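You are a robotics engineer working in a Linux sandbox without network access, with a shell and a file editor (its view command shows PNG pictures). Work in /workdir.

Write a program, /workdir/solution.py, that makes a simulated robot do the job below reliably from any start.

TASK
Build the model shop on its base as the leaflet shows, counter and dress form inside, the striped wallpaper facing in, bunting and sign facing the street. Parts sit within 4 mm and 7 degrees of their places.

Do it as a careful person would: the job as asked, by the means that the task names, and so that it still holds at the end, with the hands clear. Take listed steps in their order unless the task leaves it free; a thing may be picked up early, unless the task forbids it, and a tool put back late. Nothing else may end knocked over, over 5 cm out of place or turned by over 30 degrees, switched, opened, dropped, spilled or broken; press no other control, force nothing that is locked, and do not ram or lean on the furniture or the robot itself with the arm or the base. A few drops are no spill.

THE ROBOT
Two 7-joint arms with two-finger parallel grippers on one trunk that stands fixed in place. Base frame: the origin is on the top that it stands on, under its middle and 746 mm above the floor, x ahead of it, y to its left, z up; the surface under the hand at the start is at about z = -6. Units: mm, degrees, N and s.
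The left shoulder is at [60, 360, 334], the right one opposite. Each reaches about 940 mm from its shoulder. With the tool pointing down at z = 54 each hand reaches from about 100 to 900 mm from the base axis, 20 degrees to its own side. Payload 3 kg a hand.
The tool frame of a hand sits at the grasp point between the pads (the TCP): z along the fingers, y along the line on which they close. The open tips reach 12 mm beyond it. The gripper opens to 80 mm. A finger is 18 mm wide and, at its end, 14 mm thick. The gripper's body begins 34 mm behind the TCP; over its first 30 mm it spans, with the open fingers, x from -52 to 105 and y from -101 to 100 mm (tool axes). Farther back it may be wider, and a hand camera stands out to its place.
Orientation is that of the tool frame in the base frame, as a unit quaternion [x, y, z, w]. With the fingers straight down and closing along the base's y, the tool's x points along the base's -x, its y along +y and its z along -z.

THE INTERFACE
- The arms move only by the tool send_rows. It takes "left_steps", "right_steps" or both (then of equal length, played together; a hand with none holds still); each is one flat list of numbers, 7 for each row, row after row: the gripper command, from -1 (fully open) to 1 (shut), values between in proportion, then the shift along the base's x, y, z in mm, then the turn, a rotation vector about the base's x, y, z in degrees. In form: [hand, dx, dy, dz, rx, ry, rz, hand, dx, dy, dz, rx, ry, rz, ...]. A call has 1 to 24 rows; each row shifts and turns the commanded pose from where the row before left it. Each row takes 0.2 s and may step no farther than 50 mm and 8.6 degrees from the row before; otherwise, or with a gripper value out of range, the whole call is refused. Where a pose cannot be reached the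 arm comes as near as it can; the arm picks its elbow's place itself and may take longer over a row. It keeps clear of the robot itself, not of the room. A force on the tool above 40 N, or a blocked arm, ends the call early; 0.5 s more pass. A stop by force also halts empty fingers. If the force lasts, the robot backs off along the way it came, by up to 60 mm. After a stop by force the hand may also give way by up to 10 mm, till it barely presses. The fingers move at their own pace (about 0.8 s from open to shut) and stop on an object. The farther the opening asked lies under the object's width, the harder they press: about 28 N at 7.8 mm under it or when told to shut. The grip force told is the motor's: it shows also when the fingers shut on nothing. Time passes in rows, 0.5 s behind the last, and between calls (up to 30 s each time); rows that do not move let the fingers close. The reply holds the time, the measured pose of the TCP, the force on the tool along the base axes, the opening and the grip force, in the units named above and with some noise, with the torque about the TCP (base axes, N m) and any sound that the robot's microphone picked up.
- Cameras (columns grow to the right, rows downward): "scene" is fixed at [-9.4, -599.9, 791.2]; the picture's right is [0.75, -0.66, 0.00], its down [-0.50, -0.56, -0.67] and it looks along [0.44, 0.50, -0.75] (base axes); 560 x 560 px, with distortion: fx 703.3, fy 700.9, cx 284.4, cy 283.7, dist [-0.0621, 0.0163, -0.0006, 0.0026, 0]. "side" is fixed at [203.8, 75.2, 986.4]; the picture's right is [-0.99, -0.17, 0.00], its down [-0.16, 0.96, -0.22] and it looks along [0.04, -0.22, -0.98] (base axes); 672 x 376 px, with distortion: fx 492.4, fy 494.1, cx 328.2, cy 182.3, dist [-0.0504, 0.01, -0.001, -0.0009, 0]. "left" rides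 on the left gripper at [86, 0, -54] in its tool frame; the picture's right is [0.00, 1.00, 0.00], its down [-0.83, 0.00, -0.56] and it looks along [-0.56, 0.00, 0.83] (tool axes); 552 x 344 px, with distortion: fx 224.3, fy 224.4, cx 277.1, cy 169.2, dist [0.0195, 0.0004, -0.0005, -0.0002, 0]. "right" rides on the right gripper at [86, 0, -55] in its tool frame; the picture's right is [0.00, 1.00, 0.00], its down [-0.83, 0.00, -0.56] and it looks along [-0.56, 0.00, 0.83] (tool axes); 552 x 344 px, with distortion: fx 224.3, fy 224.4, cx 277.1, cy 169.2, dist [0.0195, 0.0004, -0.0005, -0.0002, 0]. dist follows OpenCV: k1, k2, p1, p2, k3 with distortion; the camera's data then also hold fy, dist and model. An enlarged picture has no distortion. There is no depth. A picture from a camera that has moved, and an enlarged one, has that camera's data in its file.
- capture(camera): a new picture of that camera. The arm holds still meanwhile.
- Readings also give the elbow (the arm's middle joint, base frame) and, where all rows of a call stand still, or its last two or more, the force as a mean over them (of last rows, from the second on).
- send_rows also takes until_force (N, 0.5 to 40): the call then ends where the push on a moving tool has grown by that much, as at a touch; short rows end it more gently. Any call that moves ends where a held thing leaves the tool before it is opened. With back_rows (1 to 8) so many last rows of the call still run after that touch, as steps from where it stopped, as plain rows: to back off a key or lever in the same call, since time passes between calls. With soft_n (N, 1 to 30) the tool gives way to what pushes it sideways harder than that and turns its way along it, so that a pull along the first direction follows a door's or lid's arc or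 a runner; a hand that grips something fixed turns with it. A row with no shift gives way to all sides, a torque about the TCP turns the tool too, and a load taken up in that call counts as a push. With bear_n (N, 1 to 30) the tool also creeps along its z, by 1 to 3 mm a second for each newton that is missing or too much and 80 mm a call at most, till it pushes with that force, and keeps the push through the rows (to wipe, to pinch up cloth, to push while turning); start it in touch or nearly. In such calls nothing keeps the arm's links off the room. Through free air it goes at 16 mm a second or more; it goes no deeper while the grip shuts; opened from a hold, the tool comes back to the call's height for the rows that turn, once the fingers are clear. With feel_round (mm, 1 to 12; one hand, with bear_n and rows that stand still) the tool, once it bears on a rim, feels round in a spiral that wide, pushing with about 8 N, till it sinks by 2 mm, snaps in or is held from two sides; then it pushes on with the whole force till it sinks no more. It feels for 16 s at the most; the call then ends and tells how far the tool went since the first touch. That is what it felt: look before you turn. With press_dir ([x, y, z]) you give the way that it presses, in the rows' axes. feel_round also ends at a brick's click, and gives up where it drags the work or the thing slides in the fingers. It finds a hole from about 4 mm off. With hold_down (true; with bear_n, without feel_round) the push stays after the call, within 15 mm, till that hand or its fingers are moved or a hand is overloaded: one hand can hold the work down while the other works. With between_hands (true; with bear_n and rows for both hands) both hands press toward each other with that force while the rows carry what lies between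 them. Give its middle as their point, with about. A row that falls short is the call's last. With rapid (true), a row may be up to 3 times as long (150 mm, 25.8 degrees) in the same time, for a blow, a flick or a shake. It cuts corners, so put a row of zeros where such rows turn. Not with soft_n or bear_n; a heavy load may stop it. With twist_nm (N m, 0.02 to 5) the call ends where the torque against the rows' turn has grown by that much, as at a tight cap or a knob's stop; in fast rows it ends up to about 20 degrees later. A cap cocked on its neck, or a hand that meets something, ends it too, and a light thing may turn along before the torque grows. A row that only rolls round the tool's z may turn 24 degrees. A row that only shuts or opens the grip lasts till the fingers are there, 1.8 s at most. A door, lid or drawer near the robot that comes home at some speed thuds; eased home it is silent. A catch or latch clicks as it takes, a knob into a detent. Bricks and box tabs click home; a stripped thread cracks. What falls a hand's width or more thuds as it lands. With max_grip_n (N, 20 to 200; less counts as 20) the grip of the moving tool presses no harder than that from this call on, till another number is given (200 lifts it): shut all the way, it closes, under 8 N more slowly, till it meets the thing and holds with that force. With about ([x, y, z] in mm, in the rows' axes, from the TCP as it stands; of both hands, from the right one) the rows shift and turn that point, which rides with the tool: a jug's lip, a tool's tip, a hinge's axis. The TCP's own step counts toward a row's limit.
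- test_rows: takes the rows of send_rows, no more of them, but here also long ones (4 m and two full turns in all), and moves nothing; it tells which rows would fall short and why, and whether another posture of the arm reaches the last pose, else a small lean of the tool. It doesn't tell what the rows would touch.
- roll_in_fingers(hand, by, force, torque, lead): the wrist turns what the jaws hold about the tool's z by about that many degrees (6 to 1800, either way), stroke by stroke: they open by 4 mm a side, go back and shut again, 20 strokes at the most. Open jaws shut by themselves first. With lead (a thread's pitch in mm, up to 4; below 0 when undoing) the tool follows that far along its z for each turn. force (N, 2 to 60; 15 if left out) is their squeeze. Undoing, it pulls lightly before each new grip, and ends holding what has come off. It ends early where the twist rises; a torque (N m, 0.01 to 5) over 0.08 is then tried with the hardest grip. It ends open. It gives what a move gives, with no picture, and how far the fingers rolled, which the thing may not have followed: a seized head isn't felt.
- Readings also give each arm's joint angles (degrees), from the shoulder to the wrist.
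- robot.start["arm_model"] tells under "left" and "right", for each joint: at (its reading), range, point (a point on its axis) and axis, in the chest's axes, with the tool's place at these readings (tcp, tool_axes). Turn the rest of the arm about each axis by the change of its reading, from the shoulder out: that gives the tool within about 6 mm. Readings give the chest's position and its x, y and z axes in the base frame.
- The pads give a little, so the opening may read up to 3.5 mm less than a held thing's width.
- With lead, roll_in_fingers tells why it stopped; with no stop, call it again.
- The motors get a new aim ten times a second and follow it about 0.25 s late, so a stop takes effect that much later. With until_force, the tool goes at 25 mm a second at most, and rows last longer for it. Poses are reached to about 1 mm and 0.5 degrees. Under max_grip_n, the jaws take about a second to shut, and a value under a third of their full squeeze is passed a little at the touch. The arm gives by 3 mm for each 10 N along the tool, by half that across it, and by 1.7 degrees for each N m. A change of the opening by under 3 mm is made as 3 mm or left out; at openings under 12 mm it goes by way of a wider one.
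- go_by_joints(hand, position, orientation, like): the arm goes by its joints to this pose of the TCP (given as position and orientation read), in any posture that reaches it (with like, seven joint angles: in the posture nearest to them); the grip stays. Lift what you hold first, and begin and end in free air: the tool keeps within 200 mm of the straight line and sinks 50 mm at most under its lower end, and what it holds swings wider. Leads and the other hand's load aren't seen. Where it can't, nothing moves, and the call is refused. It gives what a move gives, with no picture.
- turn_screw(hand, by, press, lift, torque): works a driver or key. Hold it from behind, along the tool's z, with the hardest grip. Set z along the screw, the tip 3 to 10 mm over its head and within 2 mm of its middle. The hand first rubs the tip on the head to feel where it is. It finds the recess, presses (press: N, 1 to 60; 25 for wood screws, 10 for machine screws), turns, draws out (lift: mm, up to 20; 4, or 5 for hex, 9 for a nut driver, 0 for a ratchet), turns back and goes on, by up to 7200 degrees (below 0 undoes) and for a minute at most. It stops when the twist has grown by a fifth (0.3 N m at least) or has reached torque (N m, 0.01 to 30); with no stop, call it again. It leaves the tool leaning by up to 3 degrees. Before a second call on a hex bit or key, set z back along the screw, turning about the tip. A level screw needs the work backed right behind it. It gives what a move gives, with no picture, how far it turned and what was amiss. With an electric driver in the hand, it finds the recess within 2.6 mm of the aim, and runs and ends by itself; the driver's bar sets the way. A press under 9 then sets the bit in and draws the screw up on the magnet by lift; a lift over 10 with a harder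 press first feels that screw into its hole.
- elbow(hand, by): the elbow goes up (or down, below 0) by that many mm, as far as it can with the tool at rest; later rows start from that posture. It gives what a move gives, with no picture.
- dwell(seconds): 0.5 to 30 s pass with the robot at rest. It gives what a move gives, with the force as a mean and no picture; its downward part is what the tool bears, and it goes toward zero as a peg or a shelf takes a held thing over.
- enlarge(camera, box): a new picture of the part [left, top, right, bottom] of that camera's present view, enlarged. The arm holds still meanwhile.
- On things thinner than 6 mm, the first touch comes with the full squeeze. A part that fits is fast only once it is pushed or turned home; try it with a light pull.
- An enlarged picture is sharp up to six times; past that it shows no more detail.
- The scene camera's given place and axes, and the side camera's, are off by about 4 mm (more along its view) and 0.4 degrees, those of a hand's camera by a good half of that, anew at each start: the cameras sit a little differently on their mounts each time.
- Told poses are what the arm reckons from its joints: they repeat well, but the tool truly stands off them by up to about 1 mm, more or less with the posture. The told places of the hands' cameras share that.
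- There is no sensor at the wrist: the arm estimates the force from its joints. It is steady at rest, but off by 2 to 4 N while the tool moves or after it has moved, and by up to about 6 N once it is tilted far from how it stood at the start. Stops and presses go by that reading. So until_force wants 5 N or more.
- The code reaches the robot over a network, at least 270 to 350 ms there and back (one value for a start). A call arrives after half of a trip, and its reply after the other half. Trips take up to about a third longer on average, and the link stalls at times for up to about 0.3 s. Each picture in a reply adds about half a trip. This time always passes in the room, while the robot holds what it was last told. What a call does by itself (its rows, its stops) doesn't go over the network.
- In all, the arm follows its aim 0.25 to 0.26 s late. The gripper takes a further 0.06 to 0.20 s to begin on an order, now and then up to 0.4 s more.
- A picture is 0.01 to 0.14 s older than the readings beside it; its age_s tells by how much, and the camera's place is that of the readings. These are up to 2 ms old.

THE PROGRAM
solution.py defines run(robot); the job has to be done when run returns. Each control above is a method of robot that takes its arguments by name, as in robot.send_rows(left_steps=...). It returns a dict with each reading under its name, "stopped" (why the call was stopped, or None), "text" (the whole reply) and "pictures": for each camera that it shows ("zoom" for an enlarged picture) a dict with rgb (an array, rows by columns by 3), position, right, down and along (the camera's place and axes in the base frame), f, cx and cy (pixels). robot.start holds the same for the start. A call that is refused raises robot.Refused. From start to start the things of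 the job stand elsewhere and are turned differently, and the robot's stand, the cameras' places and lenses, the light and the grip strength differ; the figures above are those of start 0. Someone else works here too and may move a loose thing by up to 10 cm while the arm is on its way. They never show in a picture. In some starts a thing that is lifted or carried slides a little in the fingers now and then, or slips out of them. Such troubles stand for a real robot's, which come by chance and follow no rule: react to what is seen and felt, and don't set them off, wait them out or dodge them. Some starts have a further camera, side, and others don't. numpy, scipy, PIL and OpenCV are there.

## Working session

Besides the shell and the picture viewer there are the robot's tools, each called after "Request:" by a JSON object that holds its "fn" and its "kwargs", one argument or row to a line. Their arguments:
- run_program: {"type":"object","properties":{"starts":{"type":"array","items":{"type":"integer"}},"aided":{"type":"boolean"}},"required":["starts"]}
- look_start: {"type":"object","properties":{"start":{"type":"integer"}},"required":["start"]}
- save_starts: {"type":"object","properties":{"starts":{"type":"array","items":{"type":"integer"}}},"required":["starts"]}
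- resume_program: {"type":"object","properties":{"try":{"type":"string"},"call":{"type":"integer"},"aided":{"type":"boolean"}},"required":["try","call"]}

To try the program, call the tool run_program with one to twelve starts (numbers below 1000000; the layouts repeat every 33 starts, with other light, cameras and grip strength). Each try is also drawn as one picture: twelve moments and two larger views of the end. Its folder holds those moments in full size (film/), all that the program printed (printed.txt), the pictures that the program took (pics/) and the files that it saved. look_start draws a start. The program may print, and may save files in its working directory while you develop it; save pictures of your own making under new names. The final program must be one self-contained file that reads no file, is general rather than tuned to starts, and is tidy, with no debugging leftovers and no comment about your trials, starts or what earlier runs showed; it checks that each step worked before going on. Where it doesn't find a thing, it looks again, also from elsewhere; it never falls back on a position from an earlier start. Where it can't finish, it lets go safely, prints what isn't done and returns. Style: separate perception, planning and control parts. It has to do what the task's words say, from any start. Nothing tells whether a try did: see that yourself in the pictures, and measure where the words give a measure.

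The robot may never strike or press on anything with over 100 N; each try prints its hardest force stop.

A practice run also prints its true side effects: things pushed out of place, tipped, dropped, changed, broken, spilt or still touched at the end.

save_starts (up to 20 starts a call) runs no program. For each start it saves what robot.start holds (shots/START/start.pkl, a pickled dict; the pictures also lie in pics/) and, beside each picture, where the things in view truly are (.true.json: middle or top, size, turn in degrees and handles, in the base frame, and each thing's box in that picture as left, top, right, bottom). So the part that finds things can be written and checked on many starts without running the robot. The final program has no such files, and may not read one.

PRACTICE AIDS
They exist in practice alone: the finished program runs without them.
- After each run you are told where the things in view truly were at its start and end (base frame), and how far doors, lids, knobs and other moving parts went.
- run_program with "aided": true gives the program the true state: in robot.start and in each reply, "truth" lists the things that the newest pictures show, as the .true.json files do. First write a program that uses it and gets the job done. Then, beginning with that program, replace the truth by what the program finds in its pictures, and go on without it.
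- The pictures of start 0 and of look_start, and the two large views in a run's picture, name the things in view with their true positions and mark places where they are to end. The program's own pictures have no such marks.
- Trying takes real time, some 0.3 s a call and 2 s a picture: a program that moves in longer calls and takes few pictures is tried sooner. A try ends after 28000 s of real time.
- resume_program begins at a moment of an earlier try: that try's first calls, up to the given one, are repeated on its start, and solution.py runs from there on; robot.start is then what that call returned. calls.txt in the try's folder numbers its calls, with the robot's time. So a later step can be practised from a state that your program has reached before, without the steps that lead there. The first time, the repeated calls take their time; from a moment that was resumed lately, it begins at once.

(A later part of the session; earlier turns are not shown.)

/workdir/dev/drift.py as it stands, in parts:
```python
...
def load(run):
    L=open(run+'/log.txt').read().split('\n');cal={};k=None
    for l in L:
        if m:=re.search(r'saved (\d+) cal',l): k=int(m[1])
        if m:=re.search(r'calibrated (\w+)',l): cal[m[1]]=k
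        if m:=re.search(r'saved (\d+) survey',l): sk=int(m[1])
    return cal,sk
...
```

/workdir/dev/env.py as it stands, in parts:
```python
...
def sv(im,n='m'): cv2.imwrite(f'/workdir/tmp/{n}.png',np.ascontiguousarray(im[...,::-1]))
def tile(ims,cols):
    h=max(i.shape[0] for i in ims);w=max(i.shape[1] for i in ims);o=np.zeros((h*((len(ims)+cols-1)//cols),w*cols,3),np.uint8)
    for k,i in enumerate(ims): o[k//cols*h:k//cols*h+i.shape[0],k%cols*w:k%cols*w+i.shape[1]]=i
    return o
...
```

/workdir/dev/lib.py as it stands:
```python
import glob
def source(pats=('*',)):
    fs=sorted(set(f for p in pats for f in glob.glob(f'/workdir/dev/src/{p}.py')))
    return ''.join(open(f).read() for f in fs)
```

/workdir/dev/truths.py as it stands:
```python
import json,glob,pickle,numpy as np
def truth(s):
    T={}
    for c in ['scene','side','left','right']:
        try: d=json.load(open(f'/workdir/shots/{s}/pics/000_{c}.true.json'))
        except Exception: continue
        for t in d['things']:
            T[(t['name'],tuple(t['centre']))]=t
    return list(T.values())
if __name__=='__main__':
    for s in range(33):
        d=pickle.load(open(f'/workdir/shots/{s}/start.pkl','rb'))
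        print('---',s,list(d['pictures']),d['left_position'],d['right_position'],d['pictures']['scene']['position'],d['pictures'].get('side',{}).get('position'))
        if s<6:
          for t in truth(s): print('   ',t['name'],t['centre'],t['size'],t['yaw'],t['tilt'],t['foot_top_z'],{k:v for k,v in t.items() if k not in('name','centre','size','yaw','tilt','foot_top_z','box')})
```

```bash
cd /workdir && cat dev/src/20_world.py && cat dev/src/70_eyes.py
```

```text
# =============================================================================
# The world, as far as it is known
# =============================================================================

CARD_LEAN = 31.0
NEAREST_LEAFLET = 450.0
STRAY_HEIGHT = 18.0
CELL = 5
CELLS = np.moveaxis(np.mgrid[0:700:CELL, -750:450:CELL, 0:1][..., 0], 0, -1).astype(float)
ROBOT_FEET = Boxes.spanning((-100, 160, -460, -260, -20, 0), (-100, 160, 260, 460, -20, 0), (-55, 55, -55, 55, -20, 0))
COLUMNS = Boxes.spanning((-100, 115, -415, -305, 0, 400), (-100, 115, 305, 415, 0, 400), (-60, 20, -30, 30, 0, 400))
# The bounds within which the arms stay, short of the room's walls.
WALLS = Boxes.spanning((700, 900, -1500, 1500, -50, 1500), (150, 900, 500, 900, -50, 1500),
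                       (-1000, 150, 522, 900, -50, 1500), (-1000, -260, -1500, 1500, -50, 1500))
WORK_MIDDLE = np.array([350.0, -150.0])


def at_cells(values, points):
    """Of values for the CELLS, those under the points."""
    rows, columns = np.moveaxis(np.int32((points[..., :2] - CELLS[0, 0, :2]) / CELL + 0.5), -1, 0)
    return values[rows.clip(0, len(values) - 1), columns.clip(0, len(values.T) - 1)]


def backdrop(bands):
    """The leaflets, which lean back from their feet at (x, from y, to y), and the walls beyond."""
    boxes = WALLS
    for x, low, high in bands:
        boxes += Boxes.spanning((0, 200, low, high, -50, 315)).moved(pose(x, ry=CARD_LEAN))
    return boxes


def blocks(things):
    """Blocks for those of the things whose poses are known."""
    return sum((thing.box().moved(thing.pose) for thing in things if thing.pose is not None), Boxes.spanning())


@dataclass
class Goal:
    """A place for a part: in the frame of its support or, with none, on the bare table."""
    support: Thing
    place: np.ndarray
    turns: tuple
    entry: float = 0.0
    sidestep: float = 0.0

    def pose(self, turn=0.0):
        return (self.support.pose if self.support else np.eye(4)) @ self.place @ pose(rz=turn)


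class World:
    """What is known of the table and of the things on it.

    strays: blocks for low things that are not of the kit; suspects: blocks for where a missing thing may be.
    room: the bare table round each of the CELLS.
    """

    def __init__(self):
        self.table = -6.0
        self.backdrop = backdrop([(470, -1500, 1500)])
        self.strays = self.suspects = Boxes.spanning()
        self.room = np.full(CELLS.shape[:2], np.inf)
        self.base, self.rack = Thing("base", BASE), Thing("rack", RACK)
        self.parts = kit_parts()
        self.things = {thing.name: thing for thing in [self.base, self.rack, *self.parts]}

    @property
    def mapped(self):
        return np.isfinite(self.room[0, 0])

    def set_scale(self, scale):
        for thing in self.things.values():
            thing.scale = scale

    def seat(self, part):
        """Where the part belongs."""
        return Goal(self.things[part.support], pose(*np.multiply(part.seat, part.scale)), part.turns,
                    part.entry * part.scale, part.sidestep)

    def berth(self, part):
        return Goal(self.rack, pose(*np.multiply(part.berth, part.scale)),
                    part.turns if part.shape.round else (0, 180), part.entry * part.scale)

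    def sockets(self, part):
        goals = [self.seat(part)] + ([self.berth(part)] if part.berth else [])
        return [goal for goal in goals if goal.support.pose is not None]

    def seated_pose(self, part):
        return self.seat(part).pose(part.turns[0])

    def riders(self, thing):
        """The parts that stand in or on this thing."""
        near = [part for part in self.parts if part.carrier == thing.name]
        return near + [rider for part in near for rider in self.riders(part)]

    def board_under(self, thing):
        """The base, rack or roof that a thing stands in, or else the thing itself."""
        while isinstance(thing, Part) and thing.carrier and thing.shape is not ROOF:
            thing = self.things[thing.carrier]
        return thing

    def held(self, hand):
        return next((part for part in self.parts if part.hold and part.hold.hand == hand), None)

    def offset(self, rider, thing):
        """A rider's pose in the frame of the thing; until the rack is found, its riders are as they were packed."""
        if isinstance(thing, Part):
            return self.seat(rider).place
        return self.berth(rider).place if thing.pose is None else inverse(thing.pose) @ rider.pose

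    def move(self, thing, T):
        """Give a thing a new pose, and take its riders along."""
        for part in self.riders(thing):
            part.pose = T @ self.offset(part, thing)
        thing.pose = T

    def socket_at(self, part, T):
        """(name of the support, exact pose) of the socket in which a part at this pose stands, or None."""
        for goal in self.sockets(part):
            home = min(map(goal.pose, goal.turns), key=lambda home: norm(turn_between(home, T)))
            if norm((home - T)[:3, 3]) < 3 and norm(turn_between(home, T)[:3 - part.shape.round]) < 6:
                return goal.support.name, goal.pose() if part.shape.round else home
        return None

    def lodge(self, part, T):
        """Note that a part was seen at this pose: in one of its sockets, or loose."""
        part.carrier, T = self.socket_at(part, T) or (None, T)
        self.move(part, T)

    def imagined(self):
        """A copy in which things may be moved about."""
        return copy.deepcopy(self, {id(thing.shape): thing.shape for thing in self.things.values()})

    def suspect(self, thing, T):
        """Keep the hands off a place where a thing may stand with its riders."""
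        for member in [thing, *self.riders(thing)]:
            self.suspects += member.box().moved(T if member is thing else T @ self.offset(member, thing))

    def boards(self, without=None):
        return blocks(board for board in (self.base, self.rack) if board is not without)

    def blockers(self, thing):
        """What may hide this thing."""
        return blocks(part for part in self.parts if part is not thing) + self.boards(thing).moved(pose(z=-0.5))

    def floor(self):
        """What the finger tips may come close to."""
        return Boxes.spanning((-1000, 1000, -1500, 1500, self.table - 100, self.table)) + ROBOT_FEET + self.boards()

    def clutter(self, without=()):
        return self.backdrop + self.strays + self.suspects + blocks(part for part in self.parts if part not in without)

    def others(self, thing=None):
        """Blocks for all that is known of the kit, but for this thing and its riders."""
        own = [thing, *self.riders(thing)] if thing else []
        return blocks(other for other in self.things.values() if other not in own)

    def relief(self, thing):
        """For each of the CELLS, the height on which a thing would come to rest there."""
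        heights = np.full(CELLS.shape[:2], self.table)
        for corners in self.others(thing).corners().reshape(-1, 8, 3) if isinstance(thing, Part) else ():
            hull = cv2.convexHull(np.int32(np.round((corners - CELLS[0, 0]) / CELL))[:, 1::-1].copy())
            heights = np.maximum(heights, cv2.fillConvexPoly(heights.copy(), hull, corners[:, 2].max()))
        return heights

    def room_at(self, points):
        return at_cells(self.room, points)

    def room_round(self, thing):
        """The bare table round a thing as a whole."""
        corners = thing.corners()
        return self.room_at(np.linspace(corners[:, None], corners[None], 13)).min()

    def headroom(self, points):
        """How high the points stay over the low things that may lie beside the bare table."""
        return points[self.room_at(points) < 15, 2].min(initial=np.inf) - self.table - STRAY_HEIGHT



# =============================================================================
# Control: looking
# =============================================================================

WIDE = (5, 3, 2, 1.2, 0.7, 0.5)
NARROW = WIDE[2:]
KIT_AREA = np.array([(20, -660), (620, 320)])
WHOLE_TABLE = np.array([(0, -680), (620, 400)])
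# (hand, x, y, heading) of the looks straight down that together cover the table.
STATIONS = [("left", 300, 70, 0), ("left", 330, -170, 0), ("right", 380, -330, 0), ("right", 270, -590, -20)]
# (heading, lean, distance) of views.
CALIBRATION_VIEWS = [(-135, -30, 170), (-90, 0, 290), (-20, -30, 300), (20, 5, 190), (90, -30, 170), (135, 0, 220)]
WIDE_VIEWS = [(-100, -12, 330), (0, -25, 330), (100, -12, 330)]
CLOSE_VIEWS = [(-115, 0, 240), (0, 0, 240), (115, 0, 240)]
SURE = 0.85


def least_merit(thing):
    """The merit from which a sighting is believed; a panel's plain outline is more easily mistaken."""
    return 0.82 if thing.shape.flat else 0.72


class Eyes:
    """Takes pictures with the hands' cameras and keeps the world up to date."""

    def __init__(self, rig, world, planner, mover):
        self.rig, self.world, self.planner, self.mover = rig, world, planner, mover
        self.calibrated, self.vain_searches = set(), 0
        self.station_shifts = itertools.cycle([(0, 0, 0), (60, 40, -70), (-40, -40, 60)])

    def aim(self, hand, points, *wishes, hiders=Boxes.spanning()):
        """Point a hand's camera at the points; tells whether it could."""
        rig = self.rig
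        posture = self.planner.view(hand, np.atleast_2d(points), wishes, hiders + rig.body(OTHER[hand]),
                                    rig.joints(OTHER[hand]), rig.joints(hand))
        if posture is None:
            return False
        try:
            self.mover.go(hand, posture)
        except OutOfReach:
            return False
        return True

    def overview(self, zoom=2.85):
        """Pictures of the whole table, each time from other places."""
        pictures, shift = [], next(self.station_shifts)
        for hand, *station in STATIONS:
            x, y, heading = np.add(station, shift)
            if not self.world.held(hand):
                self.mover.park(OTHER[hand])
                if self.aim(hand, (x, y, 0), (heading, -CAMERA_TILT, 430)):
                    pictures.append(self.rig.look(hand, least=zoom))
        return pictures

    def look_round(self, points, views, least=1.0, hiders=Boxes.spanning()):
        """Pictures of the points from several sides, from others after a search in vain; by the nearer free hand."""
        pictures = {}
        for hand in sorted(OTHER, reverse=bool(points[:, 1].mean() < -120)):
            if len(pictures) < len(views) and not self.world.held(hand):
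                self.mover.park(OTHER[hand])
                for view in views:
                    wish = np.add(view, (wrap(45 * self.vain_searches, 115), 0, 0))
                    if view not in pictures and self.aim(hand, points, wish, hiders=hiders):
                        pictures[view] = self.rig.look(hand, points, least)
        return list(pictures.values())

    def survey(self):
        """Find the kit, calibrate the cameras on its base, and map what else is on the table."""
        world, pictures = self.world, self.overview()
        if len(self.calibrated) < 2:
            self.calibrated.clear()
            self.find_base(pictures)
        for hand in sorted(set(OTHER) - self.calibrated, reverse=True):
            self.calibrate(hand)
        finder, world.suspects = Finder(world, pictures), Boxes.spanning()
        for thing in sorted(world.things.values(), key=lambda thing: -norm(thing.shape.half)):
            if thing.pose is None:
                sightings = finder.upright(thing, KIT_AREA)
                best, second, *_ = [*map(first, sightings), 0, 0]
                note("sighted", thing.name, best, second, truth_miss(replace(thing, pose=sightings[0][1]), pictures[0]) if sightings else "")  #DBG
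                if best > max(least_merit(thing), second + 0.2):
                    world.move(thing, sightings[0][1])
                else:
                    self.accept(thing, self.examine(thing, sightings))
        map_table(world, pictures)
        HOOK("survey", self, pictures)  #DBG

    def find_base(self, pictures):
        """Find the base and its rough size, in single pictures since the cameras do not yet agree."""
        world, found = self.world, []
        for scale, picture in itertools.product((0.95, 1.0, 1.05), pictures[1:3]):
            world.set_scale(scale)
            found += [(merit, T, scale) for merit, T in Finder(world, [picture]).upright(world.base, KIT_AREA)]
        if not found:
            raise Trouble("the base is not to be seen")
        _, world.base.pose, scale = max(found, key=first)
        world.set_scale(scale)
        for _, T in Finder(world, pictures).upright(world.rack, KIT_AREA)[:1]:
            note("suspected", truth_miss(replace(world.rack, pose=T), pictures[0]))  #DBG
            world.suspect(world.rack, T)

    def calibrate(self, hand):
        """Find how a camera sits on its hand, and with that the base's pose and size and the table's height."""
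        world, base = self.world, self.world.base
        self.mover.park(OTHER[hand])
        pictures = [self.rig.look(hand, base.corners()) for view in CALIBRATION_VIEWS
                    if self.aim(hand, base.corners(), view)]
        HOOK("cal", self, pictures)  #DBG
        sigmas = [1, 1, 0.5, 0.1, 0.1, 0.5, 0.003] if self.calibrated else [4, 4, 6, 0.1, 0.1, 2, 0.03]
        fits = [fit_mount(base, pictures, sigmas, rise) for rise in ([0] if self.calibrated else range(-12, 13, 4))]
        note("  shares", [round(float(f[0].share), 2) for f in fits], [round(float(f[1].pose[2, 3]), 1) for f in fits])  #DBG
        fit, twin, mount = max(fits, key=lambda found: found[0].share)
        if fit.share < 0.85:
            raise Trouble(f"the {hand} camera does not show the base clearly")
        base.pose, self.rig.mount[hand][:] = twin.pose, mount
        note("calibrated", hand, len(pictures), twin.scale, self.rig.mount[hand], truth_miss(twin, pictures[0]))  #DBG
        world.set_scale(twin.scale)
        world.table = base.at(z=-BASE_HEIGHT)[2, 3]
        self.calibrated.add(hand)

    def search(self, thing):
        """Find a thing anew: round where it was, or else all over the table."""
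        world, found = self.world, []
        if thing.pose is not None:
            area = thing.middle[:2] + np.array([[-140], [140]])
            points = np.array([(x, y, world.table + 20) for x, y in itertools.product(*area.T)])
            sightings = Finder(world, self.look_round(points, WIDE_VIEWS, least=3.8)).anyhow(thing, area, 270000)
            found = self.examine(thing, [(0, thing.pose)] * thing.placed + sightings)
        if max(map(first, found), default=0) < least_merit(thing):
            found += self.examine(thing, Finder(world, self.overview(3.8)).anyhow(thing, WHOLE_TABLE, 810000))
        self.accept(thing, found)

    def examine(self, thing, sightings):
        """New sightings, from close looks at the places of the best ones, up to the first that is sure."""
        visited, found = [], []
        for _, T in sightings[:3]:
            self.world.suspect(thing, T)
        for _, T in sightings:
            twin = replace(thing, pose=T)
            if len(visited) == 4 or max(map(first, found), default=0) >= SURE:
                break
            if all(norm(twin.middle - place) > 15 for place in visited):
                visited.append(twin.middle)
                found += self.close_look(thing, twin)
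        self.world.suspects = Boxes.spanning()
        return found

    def close_look(self, thing, guess):
        """The sightings near a guess."""
        world = self.world
        hiders = blocks(part for part in world.parts if part is not thing and part.carrier and not thing.shape.holes)
        finder = Finder(world, self.look_round(guess.corners(15), CLOSE_VIEWS, hiders=hiders))
        area = guess.middle[:2] + np.array([[-15], [15]])
        found = [(merit + self.credit(thing, T), T) for merit, T in finder.anyhow(thing, area, 60000, [guess.pose])]
        for merit, T in best_first(found)[:1]: note("examined", thing.name, merit, replace(thing, pose=T).tilt, truth_miss(replace(thing, pose=T), finder.pictures[0]))  #DBG
        return found

    def credit(self, thing, T):
        """What speaks for a pose apart from the edges: the part was seated there, or a panel stands right in a slot."""
        if thing.placed and norm((T - thing.pose)[:3, 3]) < 3:
            return 0.25
        slotted = thing.shape.flat and any(self.world.socket_at(thing, T @ pose(rz=turn)) for turn in (0, 180))
        return 0.15 * slotted

    def accept(self, thing, sightings):
        """Take the best sighting for true; after searches in vain also a less clear one."""
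        merit, T = max(sightings, key=first, default=(0, None))
        if merit < least_merit(thing) - 0.06 * min(self.vain_searches, 3):
            self.vain_searches += 1
            raise Lost(thing)
        if isinstance(thing, Part):
            self.world.lodge(thing, settled(thing.shape, self.facing(thing, T) if thing.printed else T))
        else:
            self.world.move(thing, T)
        self.vain_searches = 0

    def facing(self, part, T):
        """The pose of a panel, turned round if its print is seen to be on the other side."""
        twin, blockers = replace(part, pose=T), self.world.blockers(part)
        views = [(yaw_of(T @ pose(rz=side)), 15 - 30 * abs(T[2, 1]), 220) for side in (90, -90)]
        pictures = self.look_round(twin.corners(3), views, hiders=blockers)
        faces = [face for picture in pictures if (face := print_contrast(twin, picture, blockers))]
        for face in faces: note("  face", part.name, *face)  #DBG
        if not faces:
            self.vain_searches += 1
            raise Lost(part)
        vote = sum(side * np.clip(np.log(contrast / PRINT_CONTRAST), -1, 2) for side, contrast in faces)
        return T @ pose(rz=180) if vote * part.printed < 0 else T

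    def locate(self, thing, pictures, reaches):
        """Correct the place and turn of a resting thing by the pictures; by the last alone where they disagree."""
        blockers = self.world.blockers(thing)
        for chosen in (pictures, pictures[-1:])[:len(pictures)]:
            twin = copy.copy(thing)
            fit = fit_standing(twin, chosen, blockers, reaches)
            shot(twin, pictures[-1], blockers, fit)  #DBG
            if fit.worst_share >= 0.4:
                if chosen is not pictures: note("ALONE", thing.name, fit.worst_share)  #DBG
                return self.world.move(thing, slid(thing.pose, *fit.values[[0, 1, 5]]))
        raise Lost(thing)

    def sight(self, hand, thing, reaches, earlier=()):
        """Correct the pose of a thing in a hand's view, by way of the board that it stands in."""
        board = self.world.board_under(thing)
        picture = self.rig.look(hand, board.corners(6))
        self.locate(board, [*earlier, picture], reaches)
        return picture

    def confirm(self, part, pictures):
        """Check that a part is where it is believed to be, as far as the pictures show it."""
        shares = []
        for picture in pictures:
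            twin = copy.copy(part)
            fit = fit_pose(twin, [picture], (0.5, 0.5, 0.8, 2, 2, 1), self.world.blockers(part), WIDE[1:], part.pose)
            if sum(map(len, fit.met)) > 25:
                shot(twin, picture, self.world.blockers(part), fit)  #DBG
                shares.append(fit.worst_share * (norm(twin.middle - part.middle) < 4))
        note("confirm", part.name, max(shares, default=-1.0))  #DBG
        if max(shares, default=1) < 0.42:
            raise Lost(part)

    def review(self, parts):
        """Look at the shop from all sides, and check that these parts are seated."""
        world = self.world
        pictures = self.look_round(np.r_[world.base.corners(), world.base.corners() + 110 * UP], CLOSE_VIEWS)
        for picture in pictures:
            self.align(picture, world.base)
        for part in parts:
            self.confirm(part, pictures)

    def align(self, picture, board, *more):
        """Take the arm's own error out of a picture, by the board in it and in more pictures from the same place."""
        twin = copy.copy(board)
        fit = fit_standing(twin, [picture, *more], self.world.blockers(board), WIDE)
        note("  aligned", fit.values, fit.share)  #DBG
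        if fit.share > 0.55:
            picture.told = board.pose @ inverse(twin.pose) @ picture.told

    def refit_hold(self, part, tool, pictures, sigmas, reaches, **guesses):
        """Correct how a part sits in the fingers, if the pictures show it well enough. Tells whether they did."""
        part.pose, blockers = tool @ part.hold.pose, self.world.blockers(part)
        fit = fit_held(part, tool, pictures, sigmas, blockers, reaches, **guesses)
        for picture in pictures: shot(part, picture, blockers, fit)  #DBG
        if len(pictures) > 1: note("inspected", fit.share, (part.pose - tool @ part.hold.pose)[:3, 3], turn_between(tool @ part.hold.pose, part.pose))  #DBG
        if sure := fit.share > 0.42:
            part.hold.pose = inverse(tool) @ part.pose
        part.pose = tool @ part.hold.pose
        return sure

    def check_hold(self, part, picture, reaches):
        """See in its own hand's picture how a part sits. A panel shows its edge alone, and nothing along its face."""
        side_on = not part.shape.flat and not blindness(picture.tool, part.pose, self.world.clutter([part]))
        sigmas = (1.2, 0.4, 0.7, 0.3, 3, 0.5) if side_on else (1.2, 0.4, 0, 0.3, 0.5, 0.5)
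        if part.shape.flat:
            sigmas = (0, 0.4, 0, 0.3, 0, 0.5)
        sags = range(0, 13, 3) if side_on else [0]
        return self.refit_hold(part, picture.tool, [picture], sigmas, reaches, sags=sags)

    def inspect(self, part, board=None, swings=(0, -10, 10, -25, 25)):
        """Have the other hand's camera see from two sides how a held part hangs, and stands to a board."""
        rig, hand = self.rig, part.hold.hand
        self.mover.check_load(hand)
        watcher, pictures = OTHER[hand], [rig.look(hand, part.corners(12))]
        back, across = rig.joints(watcher), yaw_of(rig.pose(hand) @ pose(rz=90))
        for side in (-45, 45):
            wishes = [(across + side, 30, 260), (across + side + 180, 30, 260)]
            if part.tilt > 30:
                wishes += [(side / 2, 15, 260), (2 * side, 15, 260)]
            if self.aim(watcher, part.vertices(), *wishes, hiders=self.world.blockers(part)):
                pictures.append(rig.look(watcher, part.corners(max(swings)), most=6))
                if board:
                    self.align(pictures[-1], board, rig.look(watcher, board.corners(6)))
        if len(pictures) < 3: note("NOVIEW", len(pictures))  #DBG
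        self.mover.check_load(hand)
        if len(pictures) > 1:
            self.refit_hold(part, pictures[0].tool, pictures, (3, 0.4, 3, 0.3, 6, 0.5), WIDE,
                            sags=(0, -6, 6, 12, 18), swings=swings)
        self.mover.go(watcher, back)
```

```bash
cd /workdir && cat dev/mapall.py dev/mapv.py dev/feas2.py; grep -n "backdrop\|\.room\|NEAREST_LEAFLET" dev/src/*.py
```

```text
exec(open('/workdir/dev/mapv.py').read().split("if __name__")[0])
SV=pickle.load(open('/workdir/dev/surveys.pkl','rb'))
os.makedirs('/workdir/tmp/maps',exist_ok=True)
for n in (list(map(int,sys.argv[2:])) or sorted(SV)[int(sys.argv[1])::2]):
    W,pics,_,d=look('/workdir/'+SV[n]);old=W.room<=0;ob=W.backdrop;os_=len(W.strays.poses)
    map_table(W,pics);new=W.room<=0
    pickle.dump(state(W),open(f'/workdir/tmp/maps/{n}.pkl','wb'))
    im=ortho(W,pics[1],.4)
    for p in (pics[0],pics[2],pics[-1]):
        o=ortho(W,p,.4);m=im.max(-1)==0;im[m]=o[m]
    im=np.ascontiguousarray(im)
    for M,c in((old,(0,0,255)),(new,(0,255,0))):
        cv2.drawContours(im,cv2.findContours(cv2.resize(np.uint8(M),(480,280),interpolation=0),cv2.RETR_LIST,cv2.CHAIN_APPROX_NONE)[0],-1,c,1)
    a=np.ascontiguousarray(im[::-1,::-1]);cv2.putText(a,str(n),(3,14),0,.5,(255,0,255),1);cv2.imwrite(f'/workdir/tmp/maps/{n}.png',a[...,::-1])
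    added=CELLS[new&~old]+(W.table+5)*UP
    near=[(t.name,round(float(blocks([t]).distances(added).min()))) for t in W.things.values() if not getattr(t,'carrier',None)]
    print(n,'strays',os_,len(W.strays.poses),'added',len(added),[x for x in near if x[1]<30],flush=True)
exec(open('/workdir/dev/env.py').read())
def ortho(W,p,k=1.0):
    G=np.moveaxis(np.mgrid[0:700:1/k,-750:450:1/k,0:1][...,0],0,-1)+W.table*UP
    px=p.project(G).astype('f4');im=cv2.remap(p.rgb,px[...,0],px[...,1],cv2.INTER_LINEAR)
    return im
def overlay(W,pics,k=1.0):
    ims=[]
    m=cv2.resize(np.uint8(W.room<=0),(int(1200*k),int(700*k)),interpolation=0)
    m=np.roll(m,(-int(2*k),-int(2*k)),(0,1))
    for p in pics:
        im=np.ascontiguousarray(ortho(W,p,k));cv2.drawContours(im,cv2.findContours(m,cv2.RETR_LIST,cv2.CHAIN_APPROX_NONE)[0],-1,(0,255,0),1);ims.append(im[::-1,::-1])
    return ims
if __name__=='__main__':
    W,pics,_,d=last(sys.argv[1],'survey')
    sv(tile(overlay(W,pics,.8),2))
import os;os.environ['OMP_NUM_THREADS']=os.environ['OPENBLAS_NUM_THREADS']='1'
src=open('/workdir/dev/feas.py').read()
a,b=src.split("for s in map(int,sys.argv[1:]):")
b=b.replace(b.split('\n')[1],"    W=surveyed(s)\n    if W is None: print(s,'no survey');continue\n    P=Planner(W);t0=time.time();out=[]")
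exec(a)
def surveyed(s):
    for r in sorted(glob.glob('/workdir/runs/*_start*'),reverse=True):
        if int(r.split('start')[1])%33==s and os.path.exists(r+'/log.txt'):
            k=[l.split()[2] for l in open(r+'/log.txt') if l.split()[1:2]==['saved'] and 'survey' in l]
            if k:
                try: return unstate(pickle.load(open(f'{r}/look{int(k[-1]):02d}.pkl','rb'))['world'])
                except Exception as e: pass
exec("for s in map(int,sys.argv[1:]):"+b)
dev/src/20_world.py:8:NEAREST_LEAFLET = 450.0
dev/src/20_world.py:26:def backdrop(bands):
dev/src/20_world.py:61:        self.backdrop = backdrop([(470, -1500, 1500)])
dev/src/20_world.py:63:        self.room = np.full(CELLS.shape[:2], np.inf)
dev/src/20_world.py:70:        return np.isfinite(self.room[0, 0])
dev/src/20_world.py:152:        return self.backdrop + self.strays + self.suspects + blocks(part for part in self.parts if part not in without)
dev/src/20_world.py:168:        return at_cells(self.room, points)
dev/src/20_world.py:173:        return self.room_at(np.linspace(corners[:, None], corners[None], 13)).min()
dev/src/20_world.py:177:        return points[self.room_at(points) < 15, 2].min(initial=np.inf) - self.table - STRAY_HEIGHT
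dev/src/34_find.py:249:            known += world.backdrop
dev/src/36_table.py:66:    feet = np.where(covered, 0, xs[:, None]).max(0).clip(NEAREST_LEAFLET, 640)
dev/src/36_table.py:69:    beyond = [(NEAREST_LEAFLET, -1500, ys[0]), (NEAREST_LEAFLET, ys[-1], 1500)]
dev/src/36_table.py:80:    world.backdrop = backdrop(leaflet_bands(covered))
dev/src/36_table.py:82:    world.room = ndimage.distance_transform_edt(~covered & ~knotted) * CELL
dev/src/50_plan.py:277:                bare = world.room_at(way[:, None, :3, 3] + rim @ way[:, :3, :3].swapaxes(1, 2)) > 0
dev/src/50_plan.py:297:                    + 2 * np.maximum(90 - world.backdrop.distances(elbow_room).min(-1), 0) ** 2).sum(1) / 6000
dev/src/50_plan.py:300:        order = order[tool_gap(world.boards(base) + world.backdrop + COLUMNS, base.box(), ends[order]) > 3][:500]
dev/src/50_plan.py:358:        low = np.minimum(low, world.room_at(spots))
dev/src/50_plan.py:373:                         if min(tool_gap(taken, part.box(), twin.pose), self.world.room_round(twin)) > 12]
dev/src/50_plan.py:385:            room = min(tool_gap(clutter + world.boards() + ROBOT_FEET, part.box(), laid.pose), world.room_round(laid))
```

```bash
cd /workdir && python3 dev/mapv.py 062_start146 && ls tmp/maps | head -80 | tr '\n' ' '
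```

```text
0.pkl 0.png 10.pkl 10.png 106.pkl 106.png 107.pkl 107.png 108.pkl 108.png 109.pkl 109.png 11.pkl 11.png 110.pkl 110.png 111.pkl 111.png 112.pkl 112.png 113.pkl 113.png 114.pkl 114.png 115.pkl 115.png 116.pkl 116.png 117.pkl 117.png 118.pkl 118.png 119.pkl 119.png 12.pkl 12.png 120.pkl 120.png 121.pkl 121.png 122.pkl 122.png 123.pkl 123.png 124.pkl 124.png 125.pkl 125.png 126.pkl 126.png 127.pkl 127.png 13.pkl 13.png 14.pkl 14.png 15.pkl 15.png 16.pkl 16.png 17.pkl 17.png 18.pkl 18.png 19.pkl 19.png 21.pkl 21.png 22.pkl 22.png 23.pkl 23.png 24.pkl 24.png 25.pkl 25.png 26.pkl 26.png 27.pkl 27.png 
```

View /workdir/tmp/m.png

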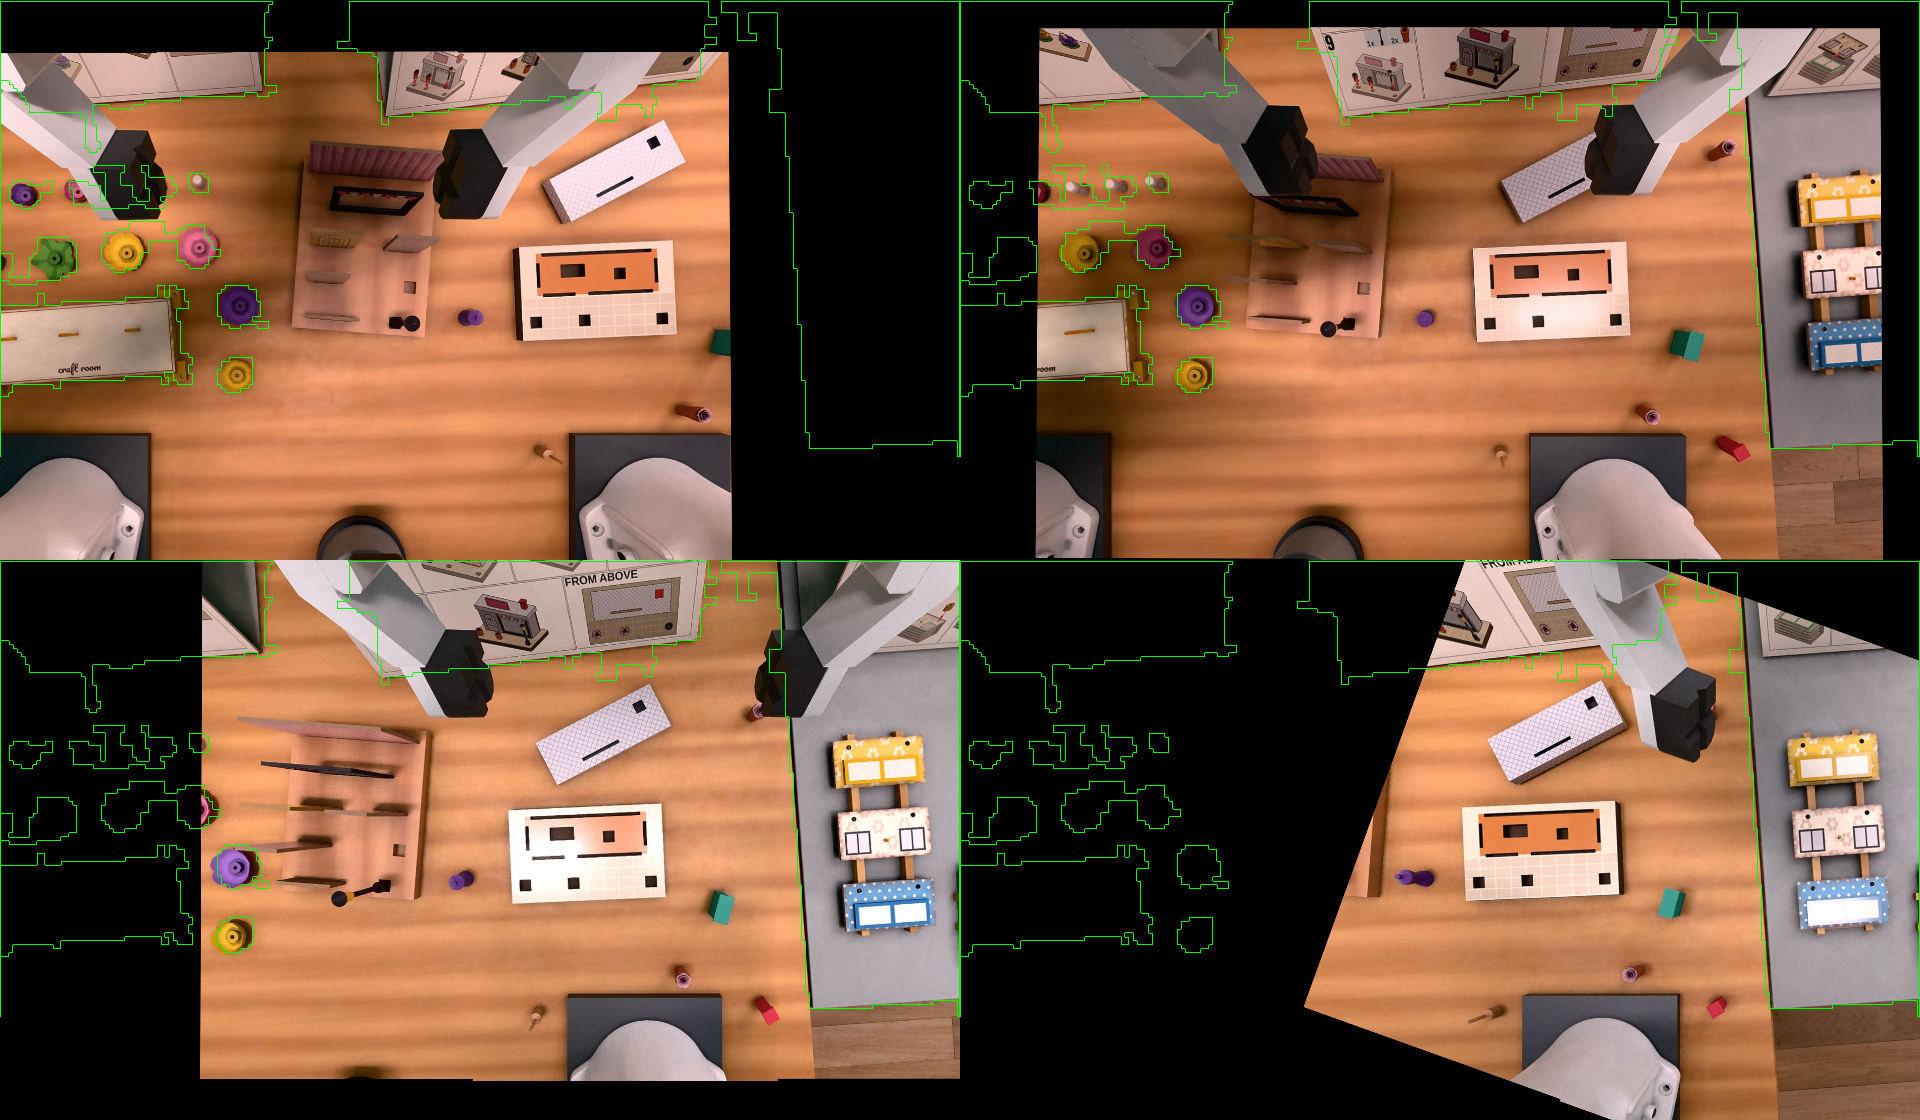

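```bash
cd /workdir && cat > tmp/t.py <<'E'
exec(open('/workdir/dev/env.py').read())
F={}
for f in glob.glob('/workdir/tmp/maps/*.png'):
    n=int(f.split('/')[-1][:-4]);F[n%33]=f
print(sorted(F))
sv(tile([cv2.resize(cv2.imread(F[k])[...,::-1],(320,187),interpolation=cv2.INTER_AREA) for k in sorted(F)],6))
SV=pickle.load(open('/workdir/dev/surveys.pkl','rb'));print(sorted(SV))
E
python3 tmp/t.py
```

```text
[0, 1, 2, 3, 4, 5, 6, 7, 8, 9, 10, 11, 12, 13, 14, 15, 16, 17, 18, 19, 20, 21, 22, 23, 24, 25, 26, 27, 28, 29, 30, 31, 32]
[0, 8, 10, 11, 12, 13, 14, 15, 16, 17, 18, 19, 21, 22, 23, 24, 25, 26, 27, 28, 29, 30, 31, 32, 66, 67, 68, 69, 70, 71, 72, 73, 74, 81, 82, 83, 85, 86, 106, 107, 108, 109, 110, 111, 112, 113, 114, 115, 116, 117, 118, 119, 120, 121, 122, 123, 124, 125, 126, 127]
```

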